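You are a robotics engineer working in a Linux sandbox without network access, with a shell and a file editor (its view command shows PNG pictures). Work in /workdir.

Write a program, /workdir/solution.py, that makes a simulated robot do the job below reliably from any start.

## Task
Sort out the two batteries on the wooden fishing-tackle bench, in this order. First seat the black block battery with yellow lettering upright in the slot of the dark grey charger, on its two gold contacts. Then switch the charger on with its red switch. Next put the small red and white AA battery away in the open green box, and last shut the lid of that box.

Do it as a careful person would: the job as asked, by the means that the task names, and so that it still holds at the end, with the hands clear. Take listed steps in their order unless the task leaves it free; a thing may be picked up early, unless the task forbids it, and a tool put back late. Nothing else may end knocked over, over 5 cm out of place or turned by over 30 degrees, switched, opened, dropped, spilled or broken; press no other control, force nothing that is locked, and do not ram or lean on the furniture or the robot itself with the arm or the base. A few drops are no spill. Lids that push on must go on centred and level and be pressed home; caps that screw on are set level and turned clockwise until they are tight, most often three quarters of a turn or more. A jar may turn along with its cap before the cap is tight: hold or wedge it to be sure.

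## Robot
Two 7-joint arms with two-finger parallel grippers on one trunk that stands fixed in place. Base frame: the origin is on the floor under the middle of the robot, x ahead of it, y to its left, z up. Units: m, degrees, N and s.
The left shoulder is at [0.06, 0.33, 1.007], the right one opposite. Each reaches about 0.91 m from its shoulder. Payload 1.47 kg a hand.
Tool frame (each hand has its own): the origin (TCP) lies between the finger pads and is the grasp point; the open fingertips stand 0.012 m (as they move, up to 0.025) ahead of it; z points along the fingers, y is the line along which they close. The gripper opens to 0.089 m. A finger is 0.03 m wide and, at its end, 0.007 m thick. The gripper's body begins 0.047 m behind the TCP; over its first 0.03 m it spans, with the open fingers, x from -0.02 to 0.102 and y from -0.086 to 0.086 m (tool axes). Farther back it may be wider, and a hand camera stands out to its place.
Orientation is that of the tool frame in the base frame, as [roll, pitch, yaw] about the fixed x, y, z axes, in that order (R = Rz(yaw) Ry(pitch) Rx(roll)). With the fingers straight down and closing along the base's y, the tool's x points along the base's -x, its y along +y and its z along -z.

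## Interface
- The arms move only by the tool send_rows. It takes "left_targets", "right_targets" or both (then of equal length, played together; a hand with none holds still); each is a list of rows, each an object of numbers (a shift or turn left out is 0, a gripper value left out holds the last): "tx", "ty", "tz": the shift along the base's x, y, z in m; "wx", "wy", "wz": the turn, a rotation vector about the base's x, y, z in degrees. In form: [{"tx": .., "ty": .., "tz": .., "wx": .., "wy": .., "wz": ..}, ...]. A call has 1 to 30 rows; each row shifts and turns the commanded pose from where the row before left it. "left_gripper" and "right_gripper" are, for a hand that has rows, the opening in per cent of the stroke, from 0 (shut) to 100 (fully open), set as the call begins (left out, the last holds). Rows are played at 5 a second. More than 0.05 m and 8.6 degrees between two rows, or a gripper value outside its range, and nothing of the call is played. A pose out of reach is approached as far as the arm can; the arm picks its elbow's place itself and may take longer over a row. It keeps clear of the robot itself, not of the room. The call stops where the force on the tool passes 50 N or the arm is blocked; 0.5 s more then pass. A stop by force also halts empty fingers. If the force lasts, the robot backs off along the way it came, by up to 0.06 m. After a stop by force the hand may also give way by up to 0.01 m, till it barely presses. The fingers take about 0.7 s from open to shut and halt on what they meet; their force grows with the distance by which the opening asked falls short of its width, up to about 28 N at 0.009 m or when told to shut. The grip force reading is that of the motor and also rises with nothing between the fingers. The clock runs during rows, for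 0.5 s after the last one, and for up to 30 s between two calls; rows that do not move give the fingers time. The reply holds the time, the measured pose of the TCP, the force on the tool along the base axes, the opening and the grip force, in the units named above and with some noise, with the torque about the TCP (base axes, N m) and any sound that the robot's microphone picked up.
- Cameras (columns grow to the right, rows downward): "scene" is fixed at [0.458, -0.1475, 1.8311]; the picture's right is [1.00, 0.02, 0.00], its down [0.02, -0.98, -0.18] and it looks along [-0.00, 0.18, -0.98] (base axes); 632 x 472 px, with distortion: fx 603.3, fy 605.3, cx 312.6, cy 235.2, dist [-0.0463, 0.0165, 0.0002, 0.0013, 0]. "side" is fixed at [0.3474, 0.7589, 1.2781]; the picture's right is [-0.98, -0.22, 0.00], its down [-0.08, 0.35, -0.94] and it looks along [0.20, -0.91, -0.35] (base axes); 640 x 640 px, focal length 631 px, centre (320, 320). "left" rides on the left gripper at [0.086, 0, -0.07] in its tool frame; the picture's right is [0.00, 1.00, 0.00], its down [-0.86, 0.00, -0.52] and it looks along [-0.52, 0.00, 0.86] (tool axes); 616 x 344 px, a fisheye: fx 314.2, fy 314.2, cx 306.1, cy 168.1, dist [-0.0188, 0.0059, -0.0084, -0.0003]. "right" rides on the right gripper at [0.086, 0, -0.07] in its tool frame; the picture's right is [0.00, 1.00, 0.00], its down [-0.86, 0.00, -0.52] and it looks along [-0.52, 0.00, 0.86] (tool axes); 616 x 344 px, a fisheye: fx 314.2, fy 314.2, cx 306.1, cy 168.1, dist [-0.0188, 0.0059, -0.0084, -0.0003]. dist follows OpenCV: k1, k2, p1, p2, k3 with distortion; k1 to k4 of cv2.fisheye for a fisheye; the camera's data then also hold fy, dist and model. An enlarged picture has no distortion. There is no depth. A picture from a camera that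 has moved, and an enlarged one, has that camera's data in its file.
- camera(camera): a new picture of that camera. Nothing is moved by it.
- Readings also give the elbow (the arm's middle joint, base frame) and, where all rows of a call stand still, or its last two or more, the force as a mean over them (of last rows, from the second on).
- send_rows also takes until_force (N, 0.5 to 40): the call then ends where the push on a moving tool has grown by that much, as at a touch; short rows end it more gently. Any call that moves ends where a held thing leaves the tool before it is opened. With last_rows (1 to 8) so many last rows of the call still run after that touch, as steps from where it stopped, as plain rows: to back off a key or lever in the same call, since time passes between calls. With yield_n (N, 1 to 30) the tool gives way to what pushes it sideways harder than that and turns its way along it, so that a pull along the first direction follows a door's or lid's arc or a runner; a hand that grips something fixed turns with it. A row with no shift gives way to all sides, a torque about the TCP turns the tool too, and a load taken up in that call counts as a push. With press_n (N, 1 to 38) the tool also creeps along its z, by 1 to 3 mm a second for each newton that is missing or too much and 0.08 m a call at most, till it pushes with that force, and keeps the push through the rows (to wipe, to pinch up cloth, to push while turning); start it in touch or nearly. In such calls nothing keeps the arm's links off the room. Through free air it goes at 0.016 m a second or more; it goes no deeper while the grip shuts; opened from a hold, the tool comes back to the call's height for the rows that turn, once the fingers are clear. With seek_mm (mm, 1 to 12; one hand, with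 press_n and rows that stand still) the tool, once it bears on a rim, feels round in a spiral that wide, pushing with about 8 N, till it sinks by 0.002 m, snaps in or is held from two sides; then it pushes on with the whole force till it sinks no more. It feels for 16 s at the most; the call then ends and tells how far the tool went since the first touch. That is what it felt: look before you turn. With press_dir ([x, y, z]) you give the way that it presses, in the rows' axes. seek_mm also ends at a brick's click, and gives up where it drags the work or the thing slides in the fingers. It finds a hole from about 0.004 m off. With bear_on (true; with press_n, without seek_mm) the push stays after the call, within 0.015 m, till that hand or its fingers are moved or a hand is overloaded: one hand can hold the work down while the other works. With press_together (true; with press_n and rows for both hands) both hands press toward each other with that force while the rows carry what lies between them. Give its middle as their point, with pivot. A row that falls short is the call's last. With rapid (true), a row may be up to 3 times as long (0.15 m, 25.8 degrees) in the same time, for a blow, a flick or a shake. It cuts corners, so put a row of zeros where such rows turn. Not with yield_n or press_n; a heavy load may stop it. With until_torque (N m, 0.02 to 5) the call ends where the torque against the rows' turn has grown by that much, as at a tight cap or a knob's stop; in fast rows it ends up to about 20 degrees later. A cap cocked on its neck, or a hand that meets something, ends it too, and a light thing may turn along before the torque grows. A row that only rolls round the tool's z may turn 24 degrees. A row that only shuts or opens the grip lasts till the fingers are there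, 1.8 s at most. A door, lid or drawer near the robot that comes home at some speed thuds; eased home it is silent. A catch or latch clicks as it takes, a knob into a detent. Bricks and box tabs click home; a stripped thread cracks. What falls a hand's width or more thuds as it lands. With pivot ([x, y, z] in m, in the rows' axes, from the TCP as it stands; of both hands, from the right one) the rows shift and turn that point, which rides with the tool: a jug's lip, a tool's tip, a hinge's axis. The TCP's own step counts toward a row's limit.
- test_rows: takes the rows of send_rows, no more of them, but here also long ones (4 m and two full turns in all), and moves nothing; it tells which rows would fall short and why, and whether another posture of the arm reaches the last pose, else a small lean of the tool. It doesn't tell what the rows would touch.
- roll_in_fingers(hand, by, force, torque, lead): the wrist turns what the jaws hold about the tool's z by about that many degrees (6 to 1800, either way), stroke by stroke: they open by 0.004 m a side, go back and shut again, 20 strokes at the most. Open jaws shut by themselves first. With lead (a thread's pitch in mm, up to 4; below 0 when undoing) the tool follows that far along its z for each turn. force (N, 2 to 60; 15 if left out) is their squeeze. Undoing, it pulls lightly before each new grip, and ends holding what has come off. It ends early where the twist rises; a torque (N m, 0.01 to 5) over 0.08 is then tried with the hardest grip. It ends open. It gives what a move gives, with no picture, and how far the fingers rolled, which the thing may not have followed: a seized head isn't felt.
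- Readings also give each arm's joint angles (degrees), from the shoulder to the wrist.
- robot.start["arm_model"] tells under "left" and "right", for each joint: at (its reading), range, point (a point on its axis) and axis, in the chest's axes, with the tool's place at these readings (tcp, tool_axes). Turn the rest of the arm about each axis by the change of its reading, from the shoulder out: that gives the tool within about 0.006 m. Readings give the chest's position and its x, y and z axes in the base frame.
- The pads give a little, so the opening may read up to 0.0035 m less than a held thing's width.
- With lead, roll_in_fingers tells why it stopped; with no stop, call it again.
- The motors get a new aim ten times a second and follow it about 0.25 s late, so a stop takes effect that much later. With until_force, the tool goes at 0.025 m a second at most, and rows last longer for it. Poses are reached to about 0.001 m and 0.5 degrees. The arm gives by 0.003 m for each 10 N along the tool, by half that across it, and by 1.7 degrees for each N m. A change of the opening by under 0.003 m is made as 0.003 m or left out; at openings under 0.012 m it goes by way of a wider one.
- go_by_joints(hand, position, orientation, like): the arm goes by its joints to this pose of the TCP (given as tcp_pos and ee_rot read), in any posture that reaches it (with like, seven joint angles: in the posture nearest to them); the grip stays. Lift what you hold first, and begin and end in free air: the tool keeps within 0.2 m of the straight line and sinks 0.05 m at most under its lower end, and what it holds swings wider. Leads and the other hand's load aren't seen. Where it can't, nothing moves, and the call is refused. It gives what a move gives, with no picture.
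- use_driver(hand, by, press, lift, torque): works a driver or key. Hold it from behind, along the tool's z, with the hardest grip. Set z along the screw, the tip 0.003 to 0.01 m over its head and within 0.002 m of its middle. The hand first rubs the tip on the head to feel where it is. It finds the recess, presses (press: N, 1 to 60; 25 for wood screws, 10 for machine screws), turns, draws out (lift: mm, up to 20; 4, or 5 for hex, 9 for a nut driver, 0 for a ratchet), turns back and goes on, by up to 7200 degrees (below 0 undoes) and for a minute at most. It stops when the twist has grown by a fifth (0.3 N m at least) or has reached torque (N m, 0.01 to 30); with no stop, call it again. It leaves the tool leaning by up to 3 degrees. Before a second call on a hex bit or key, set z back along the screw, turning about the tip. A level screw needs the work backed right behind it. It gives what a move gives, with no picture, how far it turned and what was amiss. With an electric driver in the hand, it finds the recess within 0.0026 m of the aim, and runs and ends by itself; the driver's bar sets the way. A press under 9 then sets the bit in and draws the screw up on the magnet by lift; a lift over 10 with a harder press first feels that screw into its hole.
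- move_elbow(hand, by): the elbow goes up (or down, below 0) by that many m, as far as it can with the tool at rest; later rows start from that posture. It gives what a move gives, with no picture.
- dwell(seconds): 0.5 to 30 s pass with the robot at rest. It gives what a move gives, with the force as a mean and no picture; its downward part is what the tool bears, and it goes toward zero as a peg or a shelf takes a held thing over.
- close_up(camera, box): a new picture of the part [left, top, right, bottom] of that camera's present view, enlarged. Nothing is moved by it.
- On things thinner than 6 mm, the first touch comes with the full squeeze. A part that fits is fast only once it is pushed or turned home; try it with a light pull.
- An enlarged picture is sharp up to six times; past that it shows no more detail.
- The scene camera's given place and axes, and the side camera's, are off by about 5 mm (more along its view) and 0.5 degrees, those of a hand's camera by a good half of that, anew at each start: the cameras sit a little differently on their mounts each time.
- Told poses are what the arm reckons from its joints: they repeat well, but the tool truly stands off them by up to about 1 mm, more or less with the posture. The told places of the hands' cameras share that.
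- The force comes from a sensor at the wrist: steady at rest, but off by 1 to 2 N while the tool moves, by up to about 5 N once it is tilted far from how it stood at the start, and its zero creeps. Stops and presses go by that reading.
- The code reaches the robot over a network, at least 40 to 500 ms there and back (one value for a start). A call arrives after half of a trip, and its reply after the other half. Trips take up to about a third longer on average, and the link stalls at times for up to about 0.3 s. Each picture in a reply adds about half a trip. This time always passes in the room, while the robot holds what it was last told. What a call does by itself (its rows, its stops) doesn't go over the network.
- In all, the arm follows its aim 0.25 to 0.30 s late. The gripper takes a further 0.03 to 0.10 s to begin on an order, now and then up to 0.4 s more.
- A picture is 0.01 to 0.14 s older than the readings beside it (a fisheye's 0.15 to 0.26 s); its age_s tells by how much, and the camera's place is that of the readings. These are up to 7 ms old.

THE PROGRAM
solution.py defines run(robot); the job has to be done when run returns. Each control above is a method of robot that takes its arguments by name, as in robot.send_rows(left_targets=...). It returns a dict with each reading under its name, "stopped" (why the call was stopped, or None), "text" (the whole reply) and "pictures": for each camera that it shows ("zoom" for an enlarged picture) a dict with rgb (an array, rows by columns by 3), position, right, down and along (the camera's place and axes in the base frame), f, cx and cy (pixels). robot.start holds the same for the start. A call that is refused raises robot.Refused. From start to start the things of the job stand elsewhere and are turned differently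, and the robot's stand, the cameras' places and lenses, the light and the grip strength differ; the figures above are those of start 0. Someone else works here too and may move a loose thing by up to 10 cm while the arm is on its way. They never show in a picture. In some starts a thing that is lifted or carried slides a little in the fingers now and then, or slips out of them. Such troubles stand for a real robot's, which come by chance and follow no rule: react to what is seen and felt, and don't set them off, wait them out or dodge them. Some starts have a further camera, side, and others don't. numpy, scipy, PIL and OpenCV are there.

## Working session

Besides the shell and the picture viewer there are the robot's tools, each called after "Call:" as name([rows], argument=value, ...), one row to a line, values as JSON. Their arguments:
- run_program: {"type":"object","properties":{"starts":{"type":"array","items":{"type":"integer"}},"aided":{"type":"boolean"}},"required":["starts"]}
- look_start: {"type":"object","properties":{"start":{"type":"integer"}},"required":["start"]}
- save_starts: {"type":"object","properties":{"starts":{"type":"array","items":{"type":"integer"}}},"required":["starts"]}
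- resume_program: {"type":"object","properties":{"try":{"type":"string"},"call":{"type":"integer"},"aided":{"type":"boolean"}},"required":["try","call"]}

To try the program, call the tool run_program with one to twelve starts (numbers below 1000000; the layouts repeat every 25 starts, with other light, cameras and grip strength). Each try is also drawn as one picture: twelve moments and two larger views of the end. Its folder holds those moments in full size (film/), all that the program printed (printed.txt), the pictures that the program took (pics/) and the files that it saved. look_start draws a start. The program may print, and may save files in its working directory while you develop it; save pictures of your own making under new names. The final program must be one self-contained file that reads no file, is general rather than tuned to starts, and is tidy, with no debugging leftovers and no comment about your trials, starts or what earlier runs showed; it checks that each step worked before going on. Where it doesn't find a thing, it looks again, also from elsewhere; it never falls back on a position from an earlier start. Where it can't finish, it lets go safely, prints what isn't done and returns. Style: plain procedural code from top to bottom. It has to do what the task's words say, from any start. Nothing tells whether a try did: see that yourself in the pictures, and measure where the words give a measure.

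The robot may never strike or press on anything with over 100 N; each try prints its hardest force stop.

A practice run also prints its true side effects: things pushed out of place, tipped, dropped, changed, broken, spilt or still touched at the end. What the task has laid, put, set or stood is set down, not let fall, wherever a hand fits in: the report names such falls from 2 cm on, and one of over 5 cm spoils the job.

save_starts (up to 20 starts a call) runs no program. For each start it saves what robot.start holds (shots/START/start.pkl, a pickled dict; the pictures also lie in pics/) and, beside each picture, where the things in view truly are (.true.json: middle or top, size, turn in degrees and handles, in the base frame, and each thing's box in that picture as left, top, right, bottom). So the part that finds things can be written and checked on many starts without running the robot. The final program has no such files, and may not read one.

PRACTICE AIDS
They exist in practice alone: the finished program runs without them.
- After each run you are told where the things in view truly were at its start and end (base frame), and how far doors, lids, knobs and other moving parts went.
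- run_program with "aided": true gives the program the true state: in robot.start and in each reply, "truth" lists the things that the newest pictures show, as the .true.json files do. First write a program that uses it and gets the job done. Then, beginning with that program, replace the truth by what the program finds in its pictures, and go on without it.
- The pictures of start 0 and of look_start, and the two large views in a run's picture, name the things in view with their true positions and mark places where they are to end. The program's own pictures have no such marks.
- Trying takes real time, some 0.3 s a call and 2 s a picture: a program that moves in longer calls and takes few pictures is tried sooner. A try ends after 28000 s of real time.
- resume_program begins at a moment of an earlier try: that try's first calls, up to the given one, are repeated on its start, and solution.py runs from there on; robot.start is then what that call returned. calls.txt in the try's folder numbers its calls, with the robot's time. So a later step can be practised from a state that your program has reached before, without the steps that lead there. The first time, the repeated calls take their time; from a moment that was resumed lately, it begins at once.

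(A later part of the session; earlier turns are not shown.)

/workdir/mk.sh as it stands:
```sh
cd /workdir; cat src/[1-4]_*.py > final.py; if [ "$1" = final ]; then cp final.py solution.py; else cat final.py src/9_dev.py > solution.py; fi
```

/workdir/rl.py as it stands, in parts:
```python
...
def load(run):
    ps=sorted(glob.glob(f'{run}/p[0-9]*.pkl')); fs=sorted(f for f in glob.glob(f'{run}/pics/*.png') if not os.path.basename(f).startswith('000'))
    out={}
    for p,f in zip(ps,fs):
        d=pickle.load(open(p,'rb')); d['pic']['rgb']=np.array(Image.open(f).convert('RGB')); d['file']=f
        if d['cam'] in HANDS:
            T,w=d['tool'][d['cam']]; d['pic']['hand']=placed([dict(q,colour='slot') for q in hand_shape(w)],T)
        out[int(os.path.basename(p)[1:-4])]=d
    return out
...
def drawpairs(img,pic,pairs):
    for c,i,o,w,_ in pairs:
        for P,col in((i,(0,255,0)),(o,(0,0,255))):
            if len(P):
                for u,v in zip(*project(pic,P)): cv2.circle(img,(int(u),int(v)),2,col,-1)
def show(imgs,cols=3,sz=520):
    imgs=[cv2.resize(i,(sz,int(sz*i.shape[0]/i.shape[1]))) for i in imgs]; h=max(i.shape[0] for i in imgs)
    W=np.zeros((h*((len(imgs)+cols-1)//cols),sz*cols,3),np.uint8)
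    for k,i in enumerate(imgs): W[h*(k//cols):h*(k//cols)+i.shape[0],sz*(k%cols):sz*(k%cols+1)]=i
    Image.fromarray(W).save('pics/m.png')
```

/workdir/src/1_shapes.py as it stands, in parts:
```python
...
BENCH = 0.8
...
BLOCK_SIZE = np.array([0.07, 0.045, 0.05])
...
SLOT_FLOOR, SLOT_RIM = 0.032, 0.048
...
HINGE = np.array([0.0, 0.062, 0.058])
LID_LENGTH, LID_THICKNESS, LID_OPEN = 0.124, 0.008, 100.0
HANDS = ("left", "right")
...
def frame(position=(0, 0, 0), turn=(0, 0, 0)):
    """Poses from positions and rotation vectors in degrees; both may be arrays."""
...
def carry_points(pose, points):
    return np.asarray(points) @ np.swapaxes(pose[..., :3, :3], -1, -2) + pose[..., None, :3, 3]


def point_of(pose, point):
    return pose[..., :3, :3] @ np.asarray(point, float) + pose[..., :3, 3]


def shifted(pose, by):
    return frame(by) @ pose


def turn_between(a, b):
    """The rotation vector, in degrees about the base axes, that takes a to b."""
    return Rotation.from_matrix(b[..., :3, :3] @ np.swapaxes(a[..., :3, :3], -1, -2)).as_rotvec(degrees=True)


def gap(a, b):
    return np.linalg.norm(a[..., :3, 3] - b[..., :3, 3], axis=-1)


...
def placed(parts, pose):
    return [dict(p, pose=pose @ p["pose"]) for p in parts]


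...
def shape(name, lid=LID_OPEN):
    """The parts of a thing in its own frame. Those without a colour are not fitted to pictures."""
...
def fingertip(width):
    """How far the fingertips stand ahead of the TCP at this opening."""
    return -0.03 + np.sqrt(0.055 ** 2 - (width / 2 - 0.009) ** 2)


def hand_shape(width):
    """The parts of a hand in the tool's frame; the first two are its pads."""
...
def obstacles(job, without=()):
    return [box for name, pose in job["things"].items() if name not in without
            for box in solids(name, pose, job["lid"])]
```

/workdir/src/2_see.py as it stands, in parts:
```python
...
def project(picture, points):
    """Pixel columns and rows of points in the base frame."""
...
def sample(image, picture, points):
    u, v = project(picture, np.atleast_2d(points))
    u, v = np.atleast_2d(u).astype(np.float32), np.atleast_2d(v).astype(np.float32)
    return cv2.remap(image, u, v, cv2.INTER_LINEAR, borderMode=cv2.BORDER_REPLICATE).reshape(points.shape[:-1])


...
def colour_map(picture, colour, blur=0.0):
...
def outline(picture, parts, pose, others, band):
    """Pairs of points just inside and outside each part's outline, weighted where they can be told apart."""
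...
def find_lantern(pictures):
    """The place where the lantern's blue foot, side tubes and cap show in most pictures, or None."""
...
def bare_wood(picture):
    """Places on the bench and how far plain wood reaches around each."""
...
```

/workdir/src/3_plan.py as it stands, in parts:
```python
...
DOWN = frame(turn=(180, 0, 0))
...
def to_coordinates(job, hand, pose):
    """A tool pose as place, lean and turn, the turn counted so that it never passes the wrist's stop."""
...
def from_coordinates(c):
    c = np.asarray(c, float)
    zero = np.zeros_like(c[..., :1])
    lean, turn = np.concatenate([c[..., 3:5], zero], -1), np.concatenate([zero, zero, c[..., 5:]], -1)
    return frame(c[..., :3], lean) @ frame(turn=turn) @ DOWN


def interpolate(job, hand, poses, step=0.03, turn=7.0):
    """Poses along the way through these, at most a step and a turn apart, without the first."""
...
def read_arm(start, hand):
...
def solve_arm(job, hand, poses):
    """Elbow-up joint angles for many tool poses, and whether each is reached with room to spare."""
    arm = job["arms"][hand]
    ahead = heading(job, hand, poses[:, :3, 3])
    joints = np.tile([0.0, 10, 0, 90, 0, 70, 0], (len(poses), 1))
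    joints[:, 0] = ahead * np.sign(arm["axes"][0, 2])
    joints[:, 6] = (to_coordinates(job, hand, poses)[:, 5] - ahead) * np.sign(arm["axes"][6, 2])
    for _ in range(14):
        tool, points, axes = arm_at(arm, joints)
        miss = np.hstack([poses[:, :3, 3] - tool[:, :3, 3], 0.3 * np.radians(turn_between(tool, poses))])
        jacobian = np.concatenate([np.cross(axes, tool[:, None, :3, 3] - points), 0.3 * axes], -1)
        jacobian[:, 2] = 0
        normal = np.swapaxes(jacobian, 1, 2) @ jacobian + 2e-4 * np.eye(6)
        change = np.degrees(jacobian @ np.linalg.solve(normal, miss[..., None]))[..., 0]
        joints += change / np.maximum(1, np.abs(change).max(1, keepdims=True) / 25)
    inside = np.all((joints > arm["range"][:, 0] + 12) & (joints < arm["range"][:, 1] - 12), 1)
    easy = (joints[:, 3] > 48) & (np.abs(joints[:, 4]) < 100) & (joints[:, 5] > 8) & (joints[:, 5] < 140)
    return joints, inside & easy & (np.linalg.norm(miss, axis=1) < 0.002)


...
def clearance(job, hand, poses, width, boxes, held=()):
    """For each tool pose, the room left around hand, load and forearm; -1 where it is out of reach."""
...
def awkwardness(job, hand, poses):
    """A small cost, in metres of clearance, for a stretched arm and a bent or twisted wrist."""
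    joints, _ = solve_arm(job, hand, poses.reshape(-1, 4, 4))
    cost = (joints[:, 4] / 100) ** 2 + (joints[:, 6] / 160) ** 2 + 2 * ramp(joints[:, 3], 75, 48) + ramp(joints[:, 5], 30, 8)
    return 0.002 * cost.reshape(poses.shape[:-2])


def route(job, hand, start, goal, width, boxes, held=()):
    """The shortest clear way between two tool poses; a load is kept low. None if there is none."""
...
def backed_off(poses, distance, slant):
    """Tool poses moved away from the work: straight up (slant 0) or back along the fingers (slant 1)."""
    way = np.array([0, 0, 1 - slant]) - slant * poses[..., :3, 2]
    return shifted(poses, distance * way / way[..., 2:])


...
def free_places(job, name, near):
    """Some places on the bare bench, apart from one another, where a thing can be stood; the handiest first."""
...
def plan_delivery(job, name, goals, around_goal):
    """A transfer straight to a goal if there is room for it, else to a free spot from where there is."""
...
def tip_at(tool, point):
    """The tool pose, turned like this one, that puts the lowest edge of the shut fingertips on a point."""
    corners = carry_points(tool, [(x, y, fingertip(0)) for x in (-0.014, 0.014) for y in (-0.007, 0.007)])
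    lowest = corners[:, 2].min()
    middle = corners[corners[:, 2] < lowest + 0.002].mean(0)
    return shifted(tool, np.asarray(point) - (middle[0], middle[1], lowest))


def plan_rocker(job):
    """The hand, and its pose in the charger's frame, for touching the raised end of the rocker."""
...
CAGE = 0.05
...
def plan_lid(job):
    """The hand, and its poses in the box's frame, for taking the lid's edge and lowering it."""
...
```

View /workdir/pics/m.png

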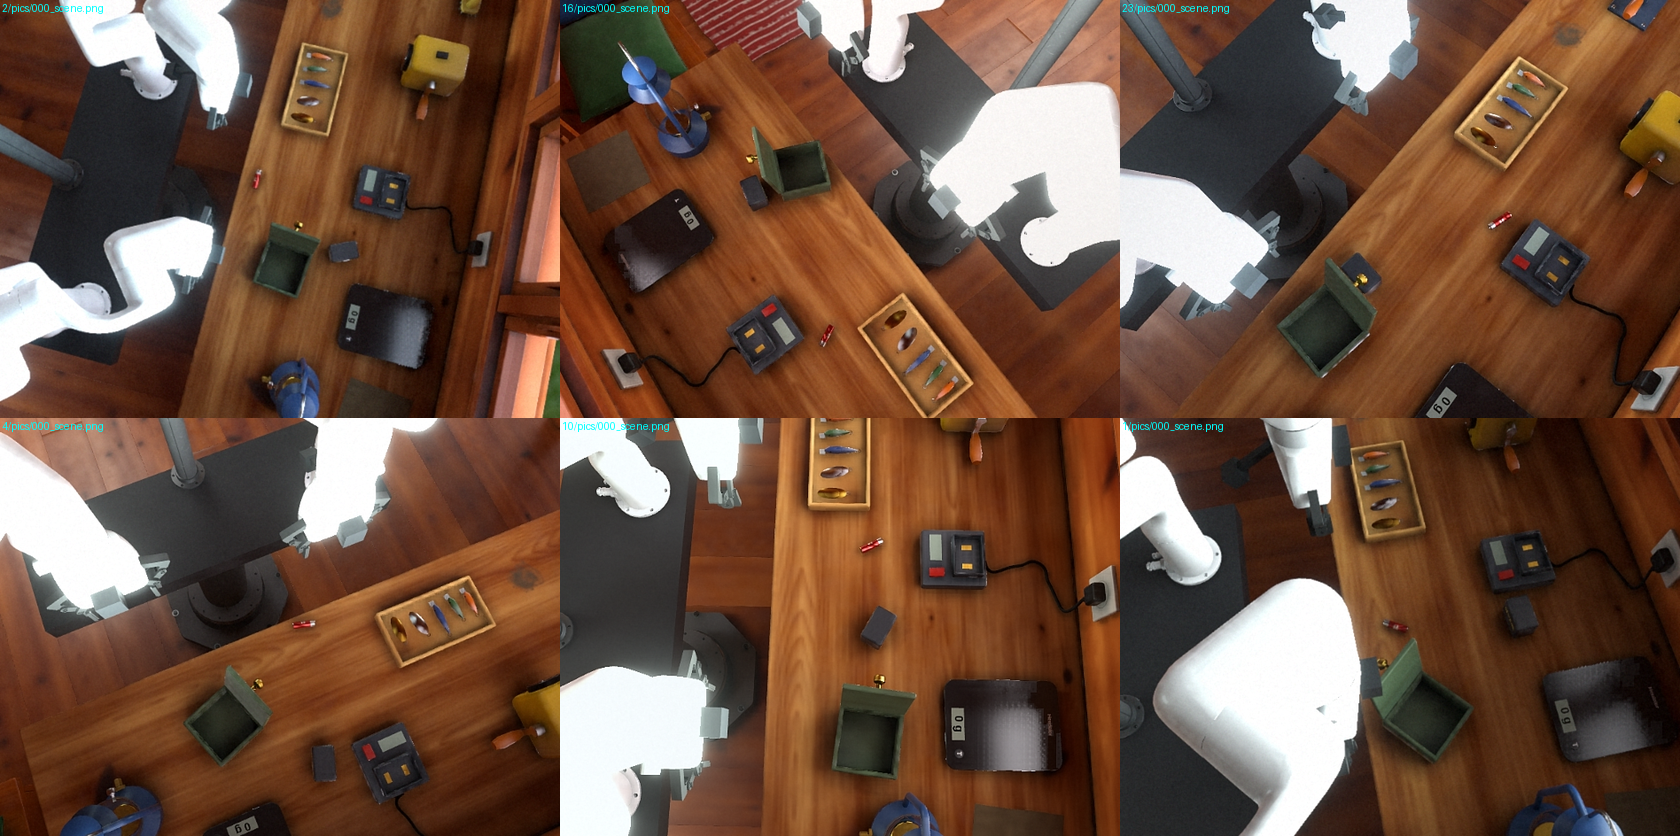

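```bash
cd /workdir; export OMP_NUM_THREADS=1 OPENBLAS_NUM_THREADS=1; sed -i 's/(joints\[:, 3\] > 48)/(joints[:, 3] > 38)/; s/2 \* ramp(joints\[:, 3\], 75, 48)/3 * ramp(joints[:, 3], 72, 38)/' src/3_plan.py
cat > src/4_act.py <<'E'


# ---------------------------------------------------------------- moving

FULLY_OPEN = 0.0887


def call(job, control, **arguments):
    try:
        reply = getattr(job["robot"], control)(**arguments)
    except job["robot"].Refused as refusal:
        raise RuntimeError(f"{control} was refused: {refusal}")
    if "left_tcp_pos" in reply:
        job["reading"] = reply
    job["heard"] += str(reply.get("heard", ""))
    return reply


def tool_pose(job, hand):
    reading = job["reading"]
    turn = Rotation.from_euler("xyz", reading[hand + "_ee_rot"], degrees=True).as_rotvec(degrees=True)
    return frame(reading[hand + "_tcp_pos"], turn)


def width_of(job, hand):
    return job["reading"][hand + "_width"]


def still(count):
    return [{"tz": 0.0}] * count


def rows_through(poses):
    steps = np.hstack([np.diff(poses[:, :3, 3], axis=0), turn_between(poses[:-1], poses[1:])])
    return [dict(zip(("tx", "ty", "tz", "wx", "wy", "wz"), step.tolist())) for step in steps]


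def move(job, hand, poses, step=0.03, touch=None):
    """Play rows through these poses. With touch (N), the move may end early; gives why it stopped, or None."""
    start = tool_pose(job, hand)
    rows = rows_through(np.array([start, *interpolate(job, hand, [start, *poses], step)])) + still(2)
    guard = {"until_force": touch} if touch else {}
    for first in range(0, len(rows), 30):
        stopped = call(job, "send_rows", **{hand + "_targets": rows[first:first + 30]}, **guard)["stopped"]
        if stopped:
            return stopped
    return None


def is_at(job, hand, pose, distance, angle):
    now = tool_pose(job, hand)
    return gap(now, pose) < distance and np.linalg.norm(turn_between(now, pose)) < angle


def reach(job, hand, poses, step=0.03, touch=None):
    """A move that has to arrive; a small miss is made up for."""
    stopped = move(job, hand, poses, step, touch)
    if not stopped and not is_at(job, hand, poses[-1], 0.002, 1) and is_at(job, hand, poses[-1], 0.03, 10):
        stopped = move(job, hand, poses[-1:], step, touch)
    if stopped:
        raise RuntimeError(f"the {hand} hand was held up: {stopped}")
    if not is_at(job, hand, poses[-1], 0.005, 3):
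        raise RuntimeError(f"the {hand} hand fell short of its aim")


def set_opening(job, hand, width):
    percent = float(np.clip(100 * width / FULLY_OPEN, 0, 100))
    call(job, "send_rows", **{hand + "_targets": still(5), hand + "_gripper": percent})


def load_of(job, hand):
    """The parts of what the hand holds, in the tool's frame."""
    held = job["held"]
    return placed(shape(held["name"]), held["in_tool"]) if held and held["hand"] == hand else []


def travel(job, hand, goal):
    load = load_of(job, hand)
    way = route(job, hand, tool_pose(job, hand), goal, width_of(job, hand), obstacles(job), load)
    if way is None:
        raise RuntimeError(f"there is no clear way for the {hand} hand")
    reach(job, hand, way, 0.02 if load else 0.035)


def roomiest(job, hand, poses):
    """The first of these tool poses with ample room, or else the one with the most."""
    room = clearance(job, hand, poses, width_of(job, hand), obstacles(job), load_of(job, hand))
    if room.max() < 0.003:
        raise RuntimeError(f"there is no room for the {hand} hand")
    return poses[np.minimum(room, 0.02).argmax()]


def rest_pose(hand):
    return from_coordinates([0.27, 0.36 if hand == "left" else -0.36, 1.13, 0, 0, 0])


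def park(job, hand):
    """Take the hand back beside the bench and give the arm its elbow-up posture again."""
    rest = rest_pose(hand)
    if not is_at(job, hand, rest, 0.01, 5):
        travel(job, hand, rest)
    joints = solve_arm(job, hand, rest[None])[0][0]
    if np.abs(joints - job["reading"][hand + "_joint angles"]).max() > 20:
        call(job, "go_by_joints", hand=hand, position=rest[:3, 3].tolist(), orientation=[180, 0, 0], like=joints.tolist())
    if width_of(job, hand) < 0.085:
        set_opening(job, hand, FULLY_OPEN)


def press(job, hand, aim, forces, enough):
    """Set the shut fingers down at this pose and press harder and harder till enough(height above it)."""
    reach(job, hand, [shifted(aim, (0, 0, 0.03))], 0.01)
    move(job, hand, [shifted(aim, (0, 0, -0.006))], 0.003, touch=2)
    for force in forces:
        call(job, "send_rows", **{hand + "_targets": still(8)}, press_n=force, press_dir=[0, 0, -1])
        done = enough(tool_pose(job, hand)[2, 3] - aim[2, 3])
        if done:
            break
    reach(job, hand, [shifted(aim, (0, 0, 0.05))], 0.01)
    return done


# ---------------------------------------------------------------- looking

FOUND = 0.5


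def from_hand(job, hand, picture):
    """A hand camera's picture with its place set right, and with the hand that it shows."""
    tool = tool_pose(job, hand)
    parts = [dict(p, colour="slot") for p in hand_shape(width_of(job, hand))] + load_of(job, hand)
    return dict(picture, position=picture["position"] - tool[:3, :3] @ job["lens_errors"][hand], hand=placed(parts, tool))


def hand_view(job, hand):
    return from_hand(job, hand, call(job, "camera", camera=hand)["pictures"][hand])


def close_view(job, hand, point, radius):
    """An enlarged picture from a hand's camera of what lies within this radius of a point."""
    lens = job["robot"].start["pictures"][hand]
    camera = tool_pose(job, hand) @ job["mounts"][hand]
    now = dict(lens, position=camera[:3, 3], right=camera[:3, 0], down=camera[:3, 1], along=camera[:3, 2])
    u, v = project(now, np.asarray(point))
    half = lens["f"] * np.arctan(radius / np.linalg.norm(point - camera[:3, 3]))
    rows, columns = lens["rgb"].shape[:2]
    box = np.clip([u - half, v - half, u + half, v + half], 0, [columns, rows] * 2).round().astype(int)
    if min(box[2:] - box[:2]) < 30:
        return hand_view(job, hand)
    return from_hand(job, hand, call(job, "close_up", camera=hand, box=box.tolist())["pictures"]["zoom"])


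def scene_view(job):
    picture = call(job, "camera", camera="scene")["pictures"]["scene"]
    return dict(picture, position=picture["position"] + job["scene_offset"])


def find(job, picture, name):
    """Search one picture for a thing and note where it is. Tells whether it was there."""
    others = obstacles(job, [name, "lantern"])
    lids = (LID_OPEN, 0) if name == "box" else (job["lid"],)
    pose, score, lid = max((search(picture, name, shape(name, lid), others, [np.eye(4)]) + (lid,) for lid in lids),
                           key=lambda fit: fit[1])
    if score < FOUND:
        return False
    job["things"][name], job["lid"] = pose, lid
    follow_stowed(job)
    return True


def lookouts(job):
    """Pictures of the bench: from the scene camera, then from the hands at several places."""
    picture = scene_view(job)
    job["bare"] = bare_wood(picture)
    yield picture
    for hand, x, y, lean in (("left", 0.5, 0.15, 40), ("right", 0.46, -0.12, 40), ("left", 0.66, 0.1, 30),
                             ("right", 0.6, -0.12, 25), ("left", 0.55, 0.33, 30)):
        travel(job, hand, from_coordinates([x, y, 1.1, 0, -lean, 0]))
        picture = hand_view(job, hand)
        park(job, hand)
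        yield picture


def survey(job):
    """Find the charger, the box and the batteries that are still loose; what stays unseen is forgotten."""
    missing = [name for name in ("charger", "box", "block", "cell") if name not in job["stowed"]]
    for name in ("block", "cell"):
        if name in missing:
            job["things"].pop(name, None)
    for picture in lookouts(job):
        missing = [name for name in missing if not find(job, picture, name)]
        if not missing:
            return
    for name in missing:
        job["things"].pop(name, None)


def follow_stowed(job):
    for name, (holder, within) in job["stowed"].items():
        if holder in job["things"]:
            job["things"][name] = job["things"][holder] @ within


def need(job, *names):
    for name in names:
        if name not in job["things"]:
            raise RuntimeError(f"the {name} is nowhere to be seen")


def look_at(job, hand, name):
    """Correct a thing's pose from close by and give the picture. Fails if it is no longer about where it was."""
    parts, pose = shape(name, job["lid"]), job["things"][name]
    if name == "box":
        picture = hand_view(job, hand)
    else:
        radius = {"block": 0.075, "cell": 0.055, "charger": 0.11}[name]
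        picture = close_view(job, hand, point_of(pose, parts[0]["pose"][:3, 3]), radius)
    fit, score = refine(picture, parts, pose, obstacles(job, [name, "lantern"]), 0.006)
    if score < FOUND or gap(fit, pose) > 0.02:
        raise RuntimeError(f"the {name} is not where it was")
    job["things"][name] = fit
    follow_stowed(job)
    return picture


def first_look(job):
    """Set the hand cameras right by their fingers and the scene camera by them, and find the lantern."""
    start = job["robot"].start["pictures"]
    near, views = [], [dict(picture) for picture in start.values()]
    for hand in HANDS:
        tool, first = tool_pose(job, hand), from_hand(job, hand, start[hand])
        reach(job, hand, [rest_pose(hand)])
        park(job, hand)
        reach(job, hand, [frame(rest_pose(hand)[:3, 3] + (0.13, 0, 0.02), (0, -50, 0)) @ DOWN])
        views.append(hand_view(job, hand))
        reach(job, hand, [rest_pose(hand)])
        job["lens_errors"][hand] = lens_error([dict(start[hand]), views[-1]], tool, width_of(job, hand))
        near.append(dict(first, position=first["position"] - tool[:3, :3] @ job["lens_errors"][hand]))
    offsets, scene = [], dict(start["scene"])
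    for name in ("charger", "box", "block", "cell"):
        if find(job, scene, name):
            for picture in near:
                pose = job["things"][name]
                fit, score = refine(picture, shape(name, job["lid"]), pose, obstacles(job, [name]), 0.01)
                if score > 0.65 and gap(fit, pose) < 0.03:
                    offsets.append(fit[:3, 3] - pose[:3, 3])
    if len(offsets) >= 3:
        job["scene_offset"] = np.median(offsets, 0)
    lantern = find_lantern(views)
    if lantern is not None:
        job["things"]["lantern"] = lantern


# ---------------------------------------------------------------- taking and leaving

def check_grip(job):
    held = job["held"]
    if abs(width_of(job, held["hand"]) - held["across"] + 0.0015) > 0.004:
        raise RuntimeError(f"the {held['name']} is not in the fingers as it should be")


def take(job, name, plan):
    """Go to a thing, looking again at each stage, grip it and lift it clear."""
    hand, things = plan["hand"], job["things"]
    set_opening(job, hand, plan["take"])
    travel(job, hand, backed_off(things[name] @ plan["pose"], 0.08, plan["slant"]))
    for height in (0.04 if name == "block" else 0.022, 0):
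        look_at(job, hand, name)
        aim = things[name] @ plan["pose"]
        level = backed_off(aim, tool_pose(job, hand)[2, 3] - aim[2, 3], plan["slant"])
        reach(job, hand, [level, backed_off(aim, height, plan["slant"])], 0.005, touch=3)
    look_at(job, hand, name)
    if gap(things[name] @ plan["pose"], aim) > 0.006:
        raise RuntimeError(f"the {name} is not between the fingers")
    set_opening(job, hand, 0)
    job["held"] = dict(plan, name=name, in_tool=np.linalg.inv(plan["pose"]))
    del things[name]
    check_grip(job)
    clear = shifted(tool_pose(job, hand), (0, 0, 0.008))
    reach(job, hand, [clear, backed_off(clear, 0.027, plan["slant"])], 0.008)
    check_grip(job)


def holding_at(job, pose, above=0.0):
    """The tool pose that holds the load so far above this pose."""
    return shifted(pose @ np.linalg.inv(job["held"]["in_tool"]), (0, 0, above))


def lower(job, pose):
    """Bring what is held down onto this pose by touch. Gives how far above the pose it came to rest."""
    hand = job["held"]["hand"]
    check_grip(job)
    stopped = move(job, hand, [holding_at(job, pose, 0.008)], 0.004, touch=3)
    stopped = stopped or move(job, hand, [holding_at(job, pose, -0.012)], 0.0015, touch=3)
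    check_grip(job)
    if not stopped:
        raise RuntimeError(f"the {job['held']['name']} met nothing to rest on")
    return tool_pose(job, hand)[2, 3] - holding_at(job, pose)[2, 3]


def let_go(job):
    held = job["held"]
    hand = held["hand"]
    job["things"][held["name"]] = tool_pose(job, hand) @ held["in_tool"]
    set_opening(job, hand, held["leave"])
    job["held"] = None
    reach(job, hand, [shifted(tool_pose(job, hand), (0, 0, 0.07))], 0.012)


def set_aside(job, spot):
    """Stand what is held on a free spot of the bench."""
    hand = job["held"]["hand"]
    travel(job, hand, holding_at(job, spot, 0.035))
    if lower(job, spot) > 0.02:
        raise RuntimeError(f"something is in the way of the {job['held']['name']}")
    let_go(job)
    park(job, hand)


def fetch(job, name, holder, goals, without):
    """Get a battery into a hand that can bring it to its holder, by way of a free spot if need be."""
    for _ in range(3):
        need(job, name, holder)
        plan = plan_delivery(job, name, goals(job), obstacles(job, without))
        if plan is None:
            raise RuntimeError(f"there is no way to grip the {name}")
        within = np.linalg.inv(job["things"][holder]) @ plan["goal"]
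        take(job, name, plan)
        if plan["final"]:
            return plan["hand"], within
        set_aside(job, plan["goal"])
        survey(job)
    raise RuntimeError(f"the {name} can't be brought within reach")


def recover(job):
    """After a setback: set down what is held, and take both hands away."""
    held = job["held"]
    if held and width_of(job, held["hand"]) < 0.006:
        job["held"] = held = None
    if held:
        hand = held["hand"]
        load = tool_pose(job, hand) @ held["in_tool"]
        if load[2, 3] < BENCH + 0.005:
            let_go(job)
        else:
            move(job, hand, [shifted(tool_pose(job, hand), (0, 0, 0.025))], 0.01)
            yaw = np.degrees(np.arctan2(load[1, 0], load[0, 0]))
            spots = np.array([frame(place, (0, 0, yaw)) for place in free_places(job, held["name"], load[:3, 3])])
            tool = roomiest(job, hand, holding_at(job, spots, 0.035))
            set_aside(job, shifted(tool @ held["in_tool"], (0, 0, -0.035)))
    for hand in HANDS:
        if not is_at(job, hand, rest_pose(hand), 0.01, 5):
            ways = np.array([backed_off(tool_pose(job, hand), 0.04, slant) for slant in (0, 1)])
            room = clearance(job, hand, ways, width_of(job, hand), obstacles(job, ["block", "cell"]))
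            move(job, hand, [ways[room.argmax()]], 0.01)
        park(job, hand)


# ---------------------------------------------------------------- the four steps

def seat_block(job):
    hand, within = fetch(job, "block", "charger", slot_poses, ["block", "charger"])
    things = job["things"]
    above = holding_at(job, things["charger"] @ within, 0.035)
    back = -above[:3, 0] * (1, 1, 0) / np.linalg.norm(above[:2, 0])
    ways = [distance * back + (0, aside, 0) for distance in (0.125, 0.1, 0.06, 0) for aside in (0, 0.04, -0.04)]
    travel(job, hand, roomiest(job, hand, shifted(above, ways)))
    look_at(job, hand, "charger")
    travel(job, hand, holding_at(job, things["charger"] @ within, 0.032))
    look_at(job, hand, "charger")
    goal = things["charger"] @ within
    reach(job, hand, [holding_at(job, goal, 0.028)], 0.005)
    if lower(job, goal) > 0.012:
        raise RuntimeError("the block came to rest on the slot's rim")
    let_go(job)
    look_at(job, hand, "charger")
    set_opening(job, hand, 0)
    top = point_of(things["charger"], (0, 0, SLOT_FLOOR + BLOCK_SIZE[2]))
    if not press(job, hand, tip_at(tool_pose(job, hand), top), (6, 12), lambda height: abs(height) < 0.004):
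        raise RuntimeError("the block does not sit on the slot's floor")
    job["stowed"]["block"] = ("charger", within)
    follow_stowed(job)
    park(job, hand)


def display_lit(job, hand):
    """Look at the charger from above its front and tell whether its display shows figures."""
    views = job["things"]["charger"] @ frame([(-0.09, y, z) for z in (0.13, 0.16, 0.2) for y in (0, 0.04)], (0, -30, 0)) @ DOWN
    travel(job, hand, roomiest(job, hand, views))
    picture = look_at(job, hand, "charger")
    x, y = np.meshgrid(np.linspace(-0.071, -0.053, 25), np.linspace(-0.003, 0.043, 60))
    points = carry_points(job["things"]["charger"], np.stack([x.ravel(), y.ravel(), np.full(x.size, 0.0305)], -1))
    light = sample(colour_map(picture, "light"), picture, points)
    return np.mean(light < np.percentile(light, 80) - 0.45) > 0.04


def switch_on(job):
    need(job, "charger")
    plan = plan_rocker(job)
    if plan is None:
        raise RuntimeError("the switch is out of reach")
    hand, tool = plan
    if not display_lit(job, hand):
        set_opening(job, hand, 0)
        aim = job["things"]["charger"] @ tool
        travel(job, hand, shifted(aim, (0, 0, 0.05)))
        job["heard"] = ""
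        press(job, hand, aim, (6, 12, 20, 29, 38), lambda height: "click" in job["heard"])
        travel(job, hand, shifted(aim, (-0.03, 0, 0.09)))
        set_opening(job, hand, FULLY_OPEN)
        if not display_lit(job, hand):
            raise RuntimeError("the display stays blank")
    park(job, hand)


def stow_cell(job):
    hand, within = fetch(job, "cell", "box", box_poses, ["cell"])
    things = job["things"]
    travel(job, hand, holding_at(job, things["box"] @ within, 0.072))
    look_at(job, hand, "box")
    goal = things["box"] @ within
    reach(job, hand, [holding_at(job, goal, 0.066)], 0.01)
    if lower(job, goal) > 0.02:
        raise RuntimeError("the cell did not reach the bottom of the box")
    let_go(job)
    look_at(job, hand, "cell")
    job["stowed"]["cell"] = ("box", np.linalg.inv(things["box"]) @ things["cell"])
    park(job, hand)


def shut_lid(job):
    need(job, "box")
    plan = plan_lid(job)
    if plan is None:
        raise RuntimeError("the lid is out of reach")
    hand, arc = plan
    set_opening(job, hand, CAGE)
    travel(job, hand, shifted(job["things"]["box"] @ arc[0], (0, 0, 0.045)))
    look_at(job, hand, "box")
    box = job["things"]["box"]
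    reach(job, hand, [shifted(box @ arc[0], (0, 0, 0.035)), box @ arc[0]], 0.005, touch=3)
    move(job, hand, box @ arc[1:], 0.006, touch=12)
    end = tool_pose(job, hand)
    reach(job, hand, [shifted(end, box[:3, :3] @ (0, -0.012, up)) for up in (0.004, 0.04)], 0.004)
    job["lid"] = 0
    set_opening(job, hand, 0)
    side = np.sign(point_of(arc[-1], (0, 0, fingertip(0)))[0])
    aim = box @ tip_at(arc[-1], (0.036 * side, -0.045, HINGE[2]))
    if not press(job, hand, aim, (6, 12, 20, 29, 38), lambda height: abs(height) < 0.004):
        raise RuntimeError("the lid does not go home")
    reach(job, hand, [shifted(aim, (0, 0, 0.12))], 0.015)
    look_at(job, hand, "box")
    park(job, hand)


def run(robot):
    job = {"robot": robot, "reading": robot.start, "things": {}, "stowed": {}, "held": None, "lid": LID_OPEN,
           "heard": "", "scene_offset": np.zeros(3), "lens_errors": {}, "arms": {}, "mounts": {}}
    for hand in HANDS:
        lens = robot.start["pictures"][hand]
        camera = frame(lens["position"])
        camera[:3, :3] = np.array([lens["right"], lens["down"], lens["along"]]).T
        job["mounts"][hand] = np.linalg.inv(tool_pose(job, hand)) @ camera
        job["lens_errors"][hand] = np.zeros(3)
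        job["arms"][hand] = read_arm(robot.start, hand)
    first_look(job)
    for step in (seat_block, switch_on, stow_cell, shut_lid):
        for _ in range(4):
            try:
                survey(job)
                step(job)
                break
            except RuntimeError as trouble:
                print(f"{step.__name__}: {trouble}")
                recover(job)
        else:
            print("not done:", step.__name__)
            return
    print("All done.")
E
cat > src/9_dev.py <<'E'


# ---- development hooks
import pickle as _pk, time as _tm
VERBOSE=False
_D={'n':0,'truth':{},'t0':_tm.process_time()}
_KEY={'block':'sounder battery','cell':'aa battery','box':'lure box','charger':'battery charger bay'}
def _log(*a): print('[%d]'%_D['n'],*a)
def _terr(name,p):
    t=_D['truth'].get(_KEY.get(name))
    if not t: return 'at %s'%(p[:3,3].round(3),)
    xy=(t.get('centre') or t['top'])[:2]; yaw=t['yaw']+(90 if name=='charger' else 0); m=180 if name in('block','cell') else 360
    return 'err %s %.1f'%(((p[:2,3]-xy)*1000).round(1),(np.degrees(np.arctan2(p[1,0],p[0,0]))-yaw+m/2)%m-m/2)
_call=call
def call(job,control,**k):
    r=_call(job,control,**k); _D['n']+=1
    if r.get('pictures'):
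        old=_D['truth']; _D['truth']={t['name']:t for t in r.get('truth',[])}
        pic=list(r['pictures'].values())[0]
        st={a:job[a] for a in('things','held','lid','stowed','lens_errors','scene_offset')}
        _pk.dump(dict(pic={a:b for a,b in pic.items() if a!='rgb'},cam=k['camera'],truth=r.get('truth'),state=st,tool={h:(tool_pose(job,h),width_of(job,h)) for h in HANDS}),open('p%03d.pkl'%_D['n'],'wb'))
        hd=job['held']
        if hd and _KEY[hd['name']] in _D['truth']:
            t=_D['truth'][_KEY[hd['name']]]; c=point_of(tool_pose(job,hd['hand'])@hd['in_tool'],shape(hd['name'])[0]['pose'][:3,3]); d=(np.array(t['centre'])-c)*1000
            if np.abs(d).max()>2.5 or t['tilt']>2: _log('HELD off',d.round(1),'tilt',t['tilt'])
    h='left' if 'left_targets' in k else 'right' if 'right_targets' in k else None
    if h and control=='send_rows' and (r['stopped'] or 'heard' in r or 'press_n' in k or VERBOSE):
        _log('  ',h[0],r[h+'_tcp_pos'],'F',r[h+'_contact_force'],'w',r[h+'_width'],k.get('press_n',''),r.get('heard',''),(r['stopped'] or '').replace('the force on the tool changed by as much as','TOUCH')[:(45 if 'changed by' in (r['stopped'] or '') else 150)],r[h+'_joint angles'] if VERBOSE else '')
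    return r
_refine=refine
def refine(*a,**k):
    r=_refine(*a,**k); _D['score']=r[1]; _D['fit']=r[0]; return r
_search=search
def search(pic,name,*a):
    r=_search(pic,name,*a); _D.setdefault('s',[]).append(round(float(r[1]),2)); return r
_find=find
def find(job,pic,name,*a):
    _D['s']=[]; ok=_find(job,pic,name,*a)
    if not ok or max(_D['s'])<0.65 or VERBOSE: _log('find',name,_D['s'],ok and _terr(name,job['things'][name]))
    return ok
_look=look_at
def look_at(job,hand,name,*a,**k):
    try: return _look(job,hand,name,*a,**k)
    finally: _log('look',hand[0],name,'%.2f'%_D['score'],_terr(name,_D['fit']))
_take=take
def take(job,name,plan):
    _log('take',name,plan['hand'],'final' if plan['final'] else 'STAGE','room %.3f'%plan['room'],'w',plan['across'],'slant',plan['slant'],to_coordinates(job,plan['hand'],job['things'][name]@plan['pose']).round(2),'->',to_coordinates(job,plan['hand'],plan['goal']@plan['pose']).round(2),_terr(name,job['things'][name]))
    return _take(job,name,plan)
_lower=lower
def lower(job,pose,*a,**k):
    r=_lower(job,pose,*a,**k); _log('lower',round(r,4)); return r
_press=press
def press(job,hand,aim,forces,enough):
    def e(h): _log('press height %.4f'%h); return enough(h)
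    return _press(job,hand,aim,forces,e)
_lens=lens_error
def lens_error(*a):
    r=_lens(*a); _log('lens',(r*1000).round(1),'%.2f'%_D['score']); return r
_first=first_look
def first_look(job):
    _first(job); _log('offset',job['scene_offset'].round(4),'lantern',(job['things']['lantern']-job['things']['charger'])[:2,3].round(3) if 'lantern' in job['things'] else None)
_run=run
def run(robot):
    np.set_printoptions(suppress=True,linewidth=200); _run(robot); print('cpu %.0f'%(_tm.process_time()-_D['t0']))
E
sh mk.sh; python3 -c "import solution"; python3 tplan.py 2 5 | sed 's/lant\[[^]]*\]//; s/  */ /g'
```

```text
2 B: r STG room15 sl0 w70 goal[0.54 0.11][-20. -35. -30.] l fin room30 sl0 w70 goal[0.77 0.15][ -0. -15. 0.] | R l | C: l fin room13 sl0 w14 goal[ 0.54 -0.12][ -0. 0. -81.] | L r [20. 0.] 13s
3 B: l fin room21 sl0 w70 goal[0.77 0.15][ -0. -25. 0.] | R l | C: r fin room13 sl0 w14 goal[ 0.51 -0.21][ -0. 0. -64.] | L r [20. 0.] 4s
4 B: l fin room30 sl0 w70 goal[0.77 0.15][ -0. -30. -0.] | R l | C: r fin room13 sl0 w14 goal[ 0.55 -0.15][ -0. 0. -55.] | L r [10. 0.] 5s
```

Call:
run_program(starts=[0,5], aided=true)

```text
start 0: the program crashed; ended at 101 s after 41 calls; force stops 0; side effects: none; picture: runs/006_start0/film.png
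truly, at the start (base frame, m): sounder battery middle [0.626, 0.155, 0.825], turned -50.0 degrees; battery charger bay top [0.77, 0.15, 0.832], turned -90.0 degrees; battery charger switch middle [0.708, 0.115, 0.835], turned to -10.0 degrees (shut -10.0, open 10.0); aa battery middle [0.473, 0.119, 0.807], turned 138.0 degrees; lure box middle [0.516, -0.158, 0.825], turned 14.0 degrees; lure box lid middle [0.498, -0.089, 0.92], turned to 100.0 degrees (shut 0.0, open 100.0); oil lantern middle [0.64, -0.38, 0.977], turned -90.0 degrees; oil lantern globe middle [0.638, -0.38, 0.929], slid to -0.0 (shut 0.0, open 0.04); oil lantern wick dial middle [0.571, -0.38, 0.832], turned to 0.0 degrees (shut 0.0, open 90.0); spoon lure middle [0.495, 0.297, 0.811], turned -90.0 degrees; spoon lure middle [0.499, 0.346, 0.811], turned -77.0 degrees
truly, at the end (base frame, m): sounder battery middle [0.602, 0.069, 0.825], turned -90.0 degrees; battery charger bay top [0.77, 0.15, 0.832], turned -90.0 degrees; battery charger switch middle [0.708, 0.115, 0.835], turned to -10.0 degrees (shut -10.0, open 10.0); aa battery middle [0.473, 0.119, 0.807], turned 138.0 degrees; lure box middle [0.516, -0.158, 0.825], turned 14.0 degrees; lure box lid middle [0.498, -0.089, 0.92], turned to 100.0 degrees (shut 0.0, open 100.0); tackle bench sixth drawer middle [0.61, 0.125, 0.664], slid to 0.0 (shut 0.0, open 0.394); spoon lure middle [0.495, 0.297, 0.811], turned -90.0 degrees; battery charger middle [0.745, 0.15, 0.824], turned -90.0 degrees; spoon lure middle [0.499, 0.346, 0.811], turned -77.0 degrees; lure tray middle [0.51, 0.38, 0.812], turned -90.0 degrees; kitchen scale tare button middle [0.744, -0.235, 0.819], slid to -0.0 (shut 0.0, open 0.002); wobbler lure middle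 [0.513, 0.395, 0.816], turned -86.0 degrees; oil lantern wick dial middle [0.571, -0.38, 0.832], turned to 0.0 degrees (shut 0.0, open 90.0); oil lantern middle [0.64, -0.38, 0.977], turned -90.0 degrees; oil lantern globe middle [0.638, -0.38, 0.929], slid to -0.0 (shut 0.0, open 0.04)
truly, parts that move: battery charger switch turns from -10 (shut) to 10 (open) degrees: -10 at the start, -10 to -10 on the way, -10 at the end; lure box lid turns from 0 (shut) to 100 (open) degrees: 100 at the start, 100 to 100 on the way, 100 at the end; oil lantern globe slides from 0 (shut) to 40 (open) mm: -0 at the start, -0 to -0 on the way, -0 at the end; oil lantern wick dial turns from 0 (shut) to 90 (open) degrees: 0 at the start, 0 to 0 on the way, 0 at the end; tackle bench sixth drawer slides from 0 (shut) to 394 (open) mm: 0 at the start, 0 to 0 on the way, 0 at the end; dynamo lamp crank turns from 0 (shut) to 360 (open) degrees: 0 at the start, 0 to 0 on the way, 0 at the end; dynamo lamp switch turns from -10 (shut) to 10 (open) degrees: -10 at the start, -10 to -10 on the way, -10 at the end; kitchen scale tare button slides from 0 (shut) to 2 (open) mm: -0 at the start, -0 to -0 on the way, -0 at the end
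0699, 0.8793] F [0.3, 0.1, 0.3] w 0.0449   stopped in row 8 (left hand): the held thing left the tool; the commanded pose is now the measured one 
seat_block: the left hand was held up: stopped in row 8 (left hand): the held thing left the tool; the commanded pose is now the measured one
Traceback (most recent call last):
  File "solution.py", line 1151, in run
    step(job)
    ~~~~^^^^^
  File "solution.py", line 1042, in seat_block
    hand, within = fetch(job, "block", "charger", slot_poses, ["block", "charger"])
                   ~~~~~^^^^^^^^^^^^^^^^^^^^^^^^^^^^^^^^^^^^^^^^^^^^^^^^^^^^^^^^^^^
  File "solution.py", line 1007, in fetch
    take(job, name, plan)
    ~~~~^^^^^^^^^^^^^^^^^
  File "solution.py", line 1207, in take
    return _take(job,name,plan)
  File "solution.py", line 959, in take
    reach(job, hand, [clear, backed_off(clear, 0.027, plan["slant"])], 0.008)
    ~~~~~^^^^^^^^^^^^^^^^^^^^^^^^^^^^^^^^^^^^^^^^^^^^^^^^^^^^^^^^^^^^^^^^^^^^
  File "solution.py", line 741, in reach
    raise RuntimeError(f"the {hand} hand was held up: {stopped}")
RuntimeError: the left hand was held up: stopped in row 8 (left hand): the held thing left the tool; the commanded pose is now the measured one

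During handling of the above exception, another exception occurred:

Traceback (most recent call last):
  File "solution.py", line 1223, in run
    np.set_printoptions(suppress=True,linewidth=200); _run(robot); print('cpu %.0f'%(_tm.process_time()-_D['t0']))
                                                      ~~~~^^^^^^^
  File "solution.py", line 1155, in run
    recover(job)
    ~~~~~~~^^^^^
  File "solution.py", line 1030, in recover
    set_aside(job, shifted(tool @ held["in_tool"], (0, 0, -0.035)))
    ~~~~~~~~~^^^^^^^^^^^^^^^^^^^^^^^^^^^^^^^^^^^^^^^^^^^^^^^^^^^^^^
  File "solution.py", line 993, in set_aside
    if lower(job, spot) > 0.02:
       ~~~~~^^^^^^^^^^^
  File "solution.py", line 1210, in lower
    r=_lower(job,pose,*a,**k); _log('lower',round(r,4)); return r
  File "solution.py", line 971, in lower
    check_grip(job)
    ~~~~~~~~~~^^^^^
  File "solution.py", line 938, in check_grip
    raise RuntimeError(f"the {held['name']} is not in the fingers as it should be")
RuntimeError: the block is not in the fingers as it should be

start 5: the program ran to its end; ended at 179 s after 63 calls; force stops 0; side effects: none; picture: runs/006_start5/film.png
truly, at the start (base frame, m): sounder battery middle [0.674, 0.053, 0.825], turned 7.0 degrees; battery charger bay top [0.82, 0.2, 0.832], turned -90.0 degrees; battery charger switch middle [0.758, 0.165, 0.835], turned to -10.0 degrees (shut -10.0, open 10.0); aa battery middle [0.55, 0.262, 0.807], turned 144.0 degrees; lure box middle [0.558, -0.118, 0.825], turned 8.0 degrees; lure box lid middle [0.548, -0.047, 0.92], turned to 100.0 degrees (shut 0.0, open 100.0); spoon lure middle [0.545, 0.347, 0.811], turned -90.0 degrees; oil lantern middle [0.69, -0.33, 0.977], turned -90.0 degrees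; oil lantern globe middle [0.688, -0.33, 0.929], slid to -0.0 (shut 0.0, open 0.04); oil lantern wick dial middle [0.621, -0.33, 0.832], turned to 0.0 degrees (shut 0.0, open 90.0); spoon lure middle [0.549, 0.396, 0.811], turned -77.0 degrees; lure tray middle [0.56, 0.43, 0.812], turned -90.0 degrees; wobbler lure middle [0.563, 0.445, 0.816], turned -86.0 degrees
truly, at the end (base frame, m): sounder battery middle [0.468, 0.05, 0.825], turned 89.0 degrees; battery charger bay top [0.82, 0.2, 0.832], turned -90.0 degrees; battery charger switch middle [0.758, 0.165, 0.835], turned to -10.0 degrees (shut -10.0, open 10.0); aa battery middle [0.55, 0.262, 0.807], turned 144.0 degrees; lure box middle [0.558, -0.118, 0.825], turned 8.0 degrees; lure box lid middle [0.548, -0.047, 0.92], turned to 100.0 degrees (shut 0.0, open 100.0); spoon lure middle [0.545, 0.347, 0.811], turned -90.0 degrees; spoon lure middle [0.549, 0.396, 0.811], turned -77.0 degrees; wobbler lure middle [0.563, 0.445, 0.816], turned -86.0 degrees; wobbler lure middle [0.553, 0.487, 0.816], turned -79.0 degrees; lure tray middle [0.56, 0.43, 0.812], turned -90.0 degrees
truly, parts that move: battery charger switch turns from -10 (shut) to 10 (open) degrees: -10 at the start, -10 to -10 on the way, -10 at the end; lure box lid turns from 0 (shut) to 100 (open) degrees: 100 at the start, 100 to 100 on the way, 100 at the end; oil lantern globe slides from 0 (shut) to 40 (open) mm: -0 at the start, -0 to -0 on the way, -0 at the end; oil lantern wick dial turns from 0 (shut) to 90 (open) degrees: 0 at the start, 0 to 0 on the way, 0 at the end; tackle bench sixth drawer slides from 0 (shut) to 394 (open) mm: 0 at the start, 0 to 0 on the way, 0 at the end; kitchen scale tare button slides from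 0 (shut) to 2 (open) mm: -0 at the start, -0 to -0 on the way, -0 at the end; tackle bench seventh drawer slides from 0 (shut) to 394 (open) mm: 0 at the start, 0 to 0 on the way, 0 at the end; dynamo lamp crank turns from 0 (shut) to 360 (open) degrees: 0 at the start, 0 to 0 on the way, 0 at the end
[4] lens [ 1.4 -0.3 -3. ] 0.91
[8] lens [ 1.2 -1.4 -2.5] 0.84
[8] offset [-0.0078 -0.0129 -0.    ] lantern [-0.145 -0.533]
[9] take block left final room 0.030 w 0.07 slant 0 [  0.67   0.06   0.84 -29.74  -3.96 -82.42] -> [  0.81   0.2    0.88  -0.12 -30.    -0.22] err [-2.7 -0.5] 0.6
[12] look l block 0.75 err [-0.7 -0.1] -0.4
[14] look l block 0.68 err [-0.7  0.1] -0.3
[16] look l block 0.49 err [-0.4  0.1] -1.0
seat_block: the block is not where it was
[19] take block left final room 0.030 w 0.07 slant 0 [  0.67   0.06   0.84 -29.74  -3.93 -82.46] -> [  0.81   0.2    0.88  -0.15 -30.    -0.28] err [-2.8 -0.5] 0.5
[22] look l block 0.77 err [-0.7 -0. ] -0.3
[24] look l block 0.68 err [-0.8 -0.1] -0.3
[26] look l block 0.54 err [-0.3  0.1] -1.0
[29]    l [0.6405, 0.1791, 0.8873] F [-0.3, -0.2, -0.5] w 0.0   stopped in row 13 (left hand): the held thing left the tool; the commanded pose is now the measured one 
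seat_block: the left hand was held up: stopped in row 13 (left hand): the held thing left the tool; the commanded pose is now the measured one
[34] take block left final room 0.030 w 0.07 slant 0 [  0.61   0.17   0.84  -8.42 -23.54 -19.68] -> [  0.81   0.2    0.88   0.31 -25.     0.72] err [-3.1 -0.4] -1.7
[37] look l block 0.83 err [-1.2 -0.1] -0.6
[39] look l block 0.72 err [-1.5 -0. ] -0.6
[41] look l block 0.62 err [-1.4 -0.2] -0.7
[45] look l charger 0.70 err [-0.9 -1.4] -0.4
[47] HELD off [ 0.8 -0.3 -9.8] tilt 2
[47] look l charger 0.25 err [-1.3 -0.7] -0.4
seat_block: the charger is not where it was
[50]    l [0.4971, 0.1101, 0.8541] F [-0.2, 0.1, -2.6] w 0.07   stopped in row 9 (left hand): TOUCH was asked 
[50] lower 0.01
[55] take block left final room 0.027 w 0.07 slant 1 [   0.5     0.11    0.84   -0.27   30.   -179.49] -> [  0.81   0.2    0.88  -0.12 -30.    -0.22] err [-3.1 -0. ] 0.5
[58] look l block 0.96 err [0.3 0.5] -0.4
[60] look l block 0.05 err [37.8 59.4] -18.0
seat_block: the block is not where it was
not done: seat_block
cpu 27
```

```bash
cd /workdir; ls runs; cat runs/006_start0/printed.txt | cut -c1-230 | head -40
```

```text
003_start0
004_start0
005_start0
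006_start0
006_start5
[4] lens [-5.4  1.3  2.4] 0.99
[8] lens [ 0.2 -2.3 -1.3] 0.83
[8] offset [-0.0019  0.0036 -0.    ] lantern [-0.132 -0.516]
[9] take block left final room 0.016 w 0.07 slant 0 [  0.62   0.15   0.84  24.12 -25.36  43.57] -> [  0.77   0.15   0.88  -0.18 -35.    -0.29] err [0.8 0.2] 3.6
[12] look l block 0.99 err [-0.9  0.6] 0.5
[14] look l block 0.98 err [-0.7  0.5] 0.6
[16] look l block 0.94 err [-0.5  0.7] 0.6
[20] look l charger 0.72 err [-0.9  0. ] -0.4
[22] look l charger 0.30 err [-0.9  1.6] 0.0
seat_block: the charger is not where it was
[26]    l [0.5953, 0.0694, 0.8451] F [0.2, 0.2, -1.7] w 0.07   stopped in row 9 (left hand): TOUCH was asked 
[26] lower 0.0004
[30] take block left final room 0.030 w 0.07 slant 0 [  0.6    0.07   0.84  -0.01 -25.    -0.03] -> [  0.77   0.15   0.88  -0.07 -25.    -0.16] err [0.3 1.6] -0.0
[33] look l block 0.88 err [-0.7  1.2] -0.3
[35] look l block 0.87 err [-0.3  1.1] -0.3
[37] look l block 0.82 err [-0.3  1.7] -0.5
[39]    l [0.5969, 0.0699, 0.8793] F [0.3, 0.1, 0.3] w 0.0449   stopped in row 8 (left hand): the held thing left the tool; the commanded pose is now the measured one 
seat_block: the left hand was held up: stopped in row 8 (left hand): the held thing left the tool; the commanded pose is now the measured one
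Traceback (most recent call last):
  File "solution.py", line 1151, in run
    step(job)
    ~~~~^^^^^
  File "solution.py", line 1042, in seat_block
    hand, within = fetch(job, "block", "charger", slot_poses, ["block", "charger"])
                   ~~~~~^^^^^^^^^^^^^^^^^^^^^^^^^^^^^^^^^^^^^^^^^^^^^^^^^^^^^^^^^^^
  File "solution.py", line 1007, in fetch
    take(job, name, plan)
    ~~~~^^^^^^^^^^^^^^^^^
  File "solution.py", line 1207, in take
    return _take(job,name,plan)
  File "solution.py", line 959, in take
    reach(job, hand, [clear, backed_off(clear, 0.027, plan["slant"])], 0.008)
    ~~~~~^^^^^^^^^^^^^^^^^^^^^^^^^^^^^^^^^^^^^^^^^^^^^^^^^^^^^^^^^^^^^^^^^^^^
  File "solution.py", line 741, in reach
    raise RuntimeError(f"the {hand} hand was held up: {stopped}")
RuntimeError: the left hand was held up: stopped in row 8 (left hand): the held thing left the tool; the commanded pose is now the measured one

During handling of the above exception, another exception occurred:

Traceback (most recent call last):
```

```bash
cd /workdir; export OMP_NUM_THREADS=1 OPENBLAS_NUM_THREADS=1; python3 - <<'E'
import re
s=open('rl.py').read()
s=s.replace("""            T,w=d['tool'][d['cam']]; d['pic']['hand']=placed([dict(q,colour='slot') for q in hand_shape(w)],T)""","""            T,w=d['tool'][d['cam']]; hd=d['state']['held']; ld=placed(shape(hd['name']),hd['in_tool']) if hd and hd['hand']==d['cam'] else []
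            d['pic']['hand']=placed([dict(q,colour='slot') for q in hand_shape(w)]+ld,T); d['pic']['position']=d['pic']['position']-T[:3,:3]@d['state']['lens_errors'][d['cam']]
        else: d['pic']['position']=d['pic']['position']+d['state']['scene_offset']""")
open('rl.py','w').write(s)
E
cat > ov.py <<'E'
# ov.py run n:name ...   overlay of the fit's sample points
from rl import *
imgs=[];cache={}
for a in sys.argv[1:]:
    run,n,name=a.split(':'); run=glob.glob('runs/'+run)[0]; D=cache.setdefault(run,None) or load(run); cache[run]=D
    d=D[int(n)]; pic=d['pic']; img=pic['rgb'].copy(); job=d['state']
    if name in job['things']:
        others=obstacles(job,[name,'lantern']); parts=shape(name,job['lid'])
        fit,sc=refine(pic,parts,job['things'][name],others,0.006)
        drawpairs(img,pic,outline(pic,parts,fit,others,0.003)); print(a,round(sc,2))
    imgs.append(img)
show(imgs,3,520)
E
python3 ov.py 006_start5:12:block 006_start5:16:block 006_start5:45:charger 006_start5:47:charger 006_start0:20:charger 006_start0:22:charger
```

```text
006_start5:12:block 0.75
006_start5:16:block 0.49
006_start5:45:charger 0.7
006_start5:47:charger 0.25
006_start0:20:charger 0.72
006_start0:22:charger 0.3
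```

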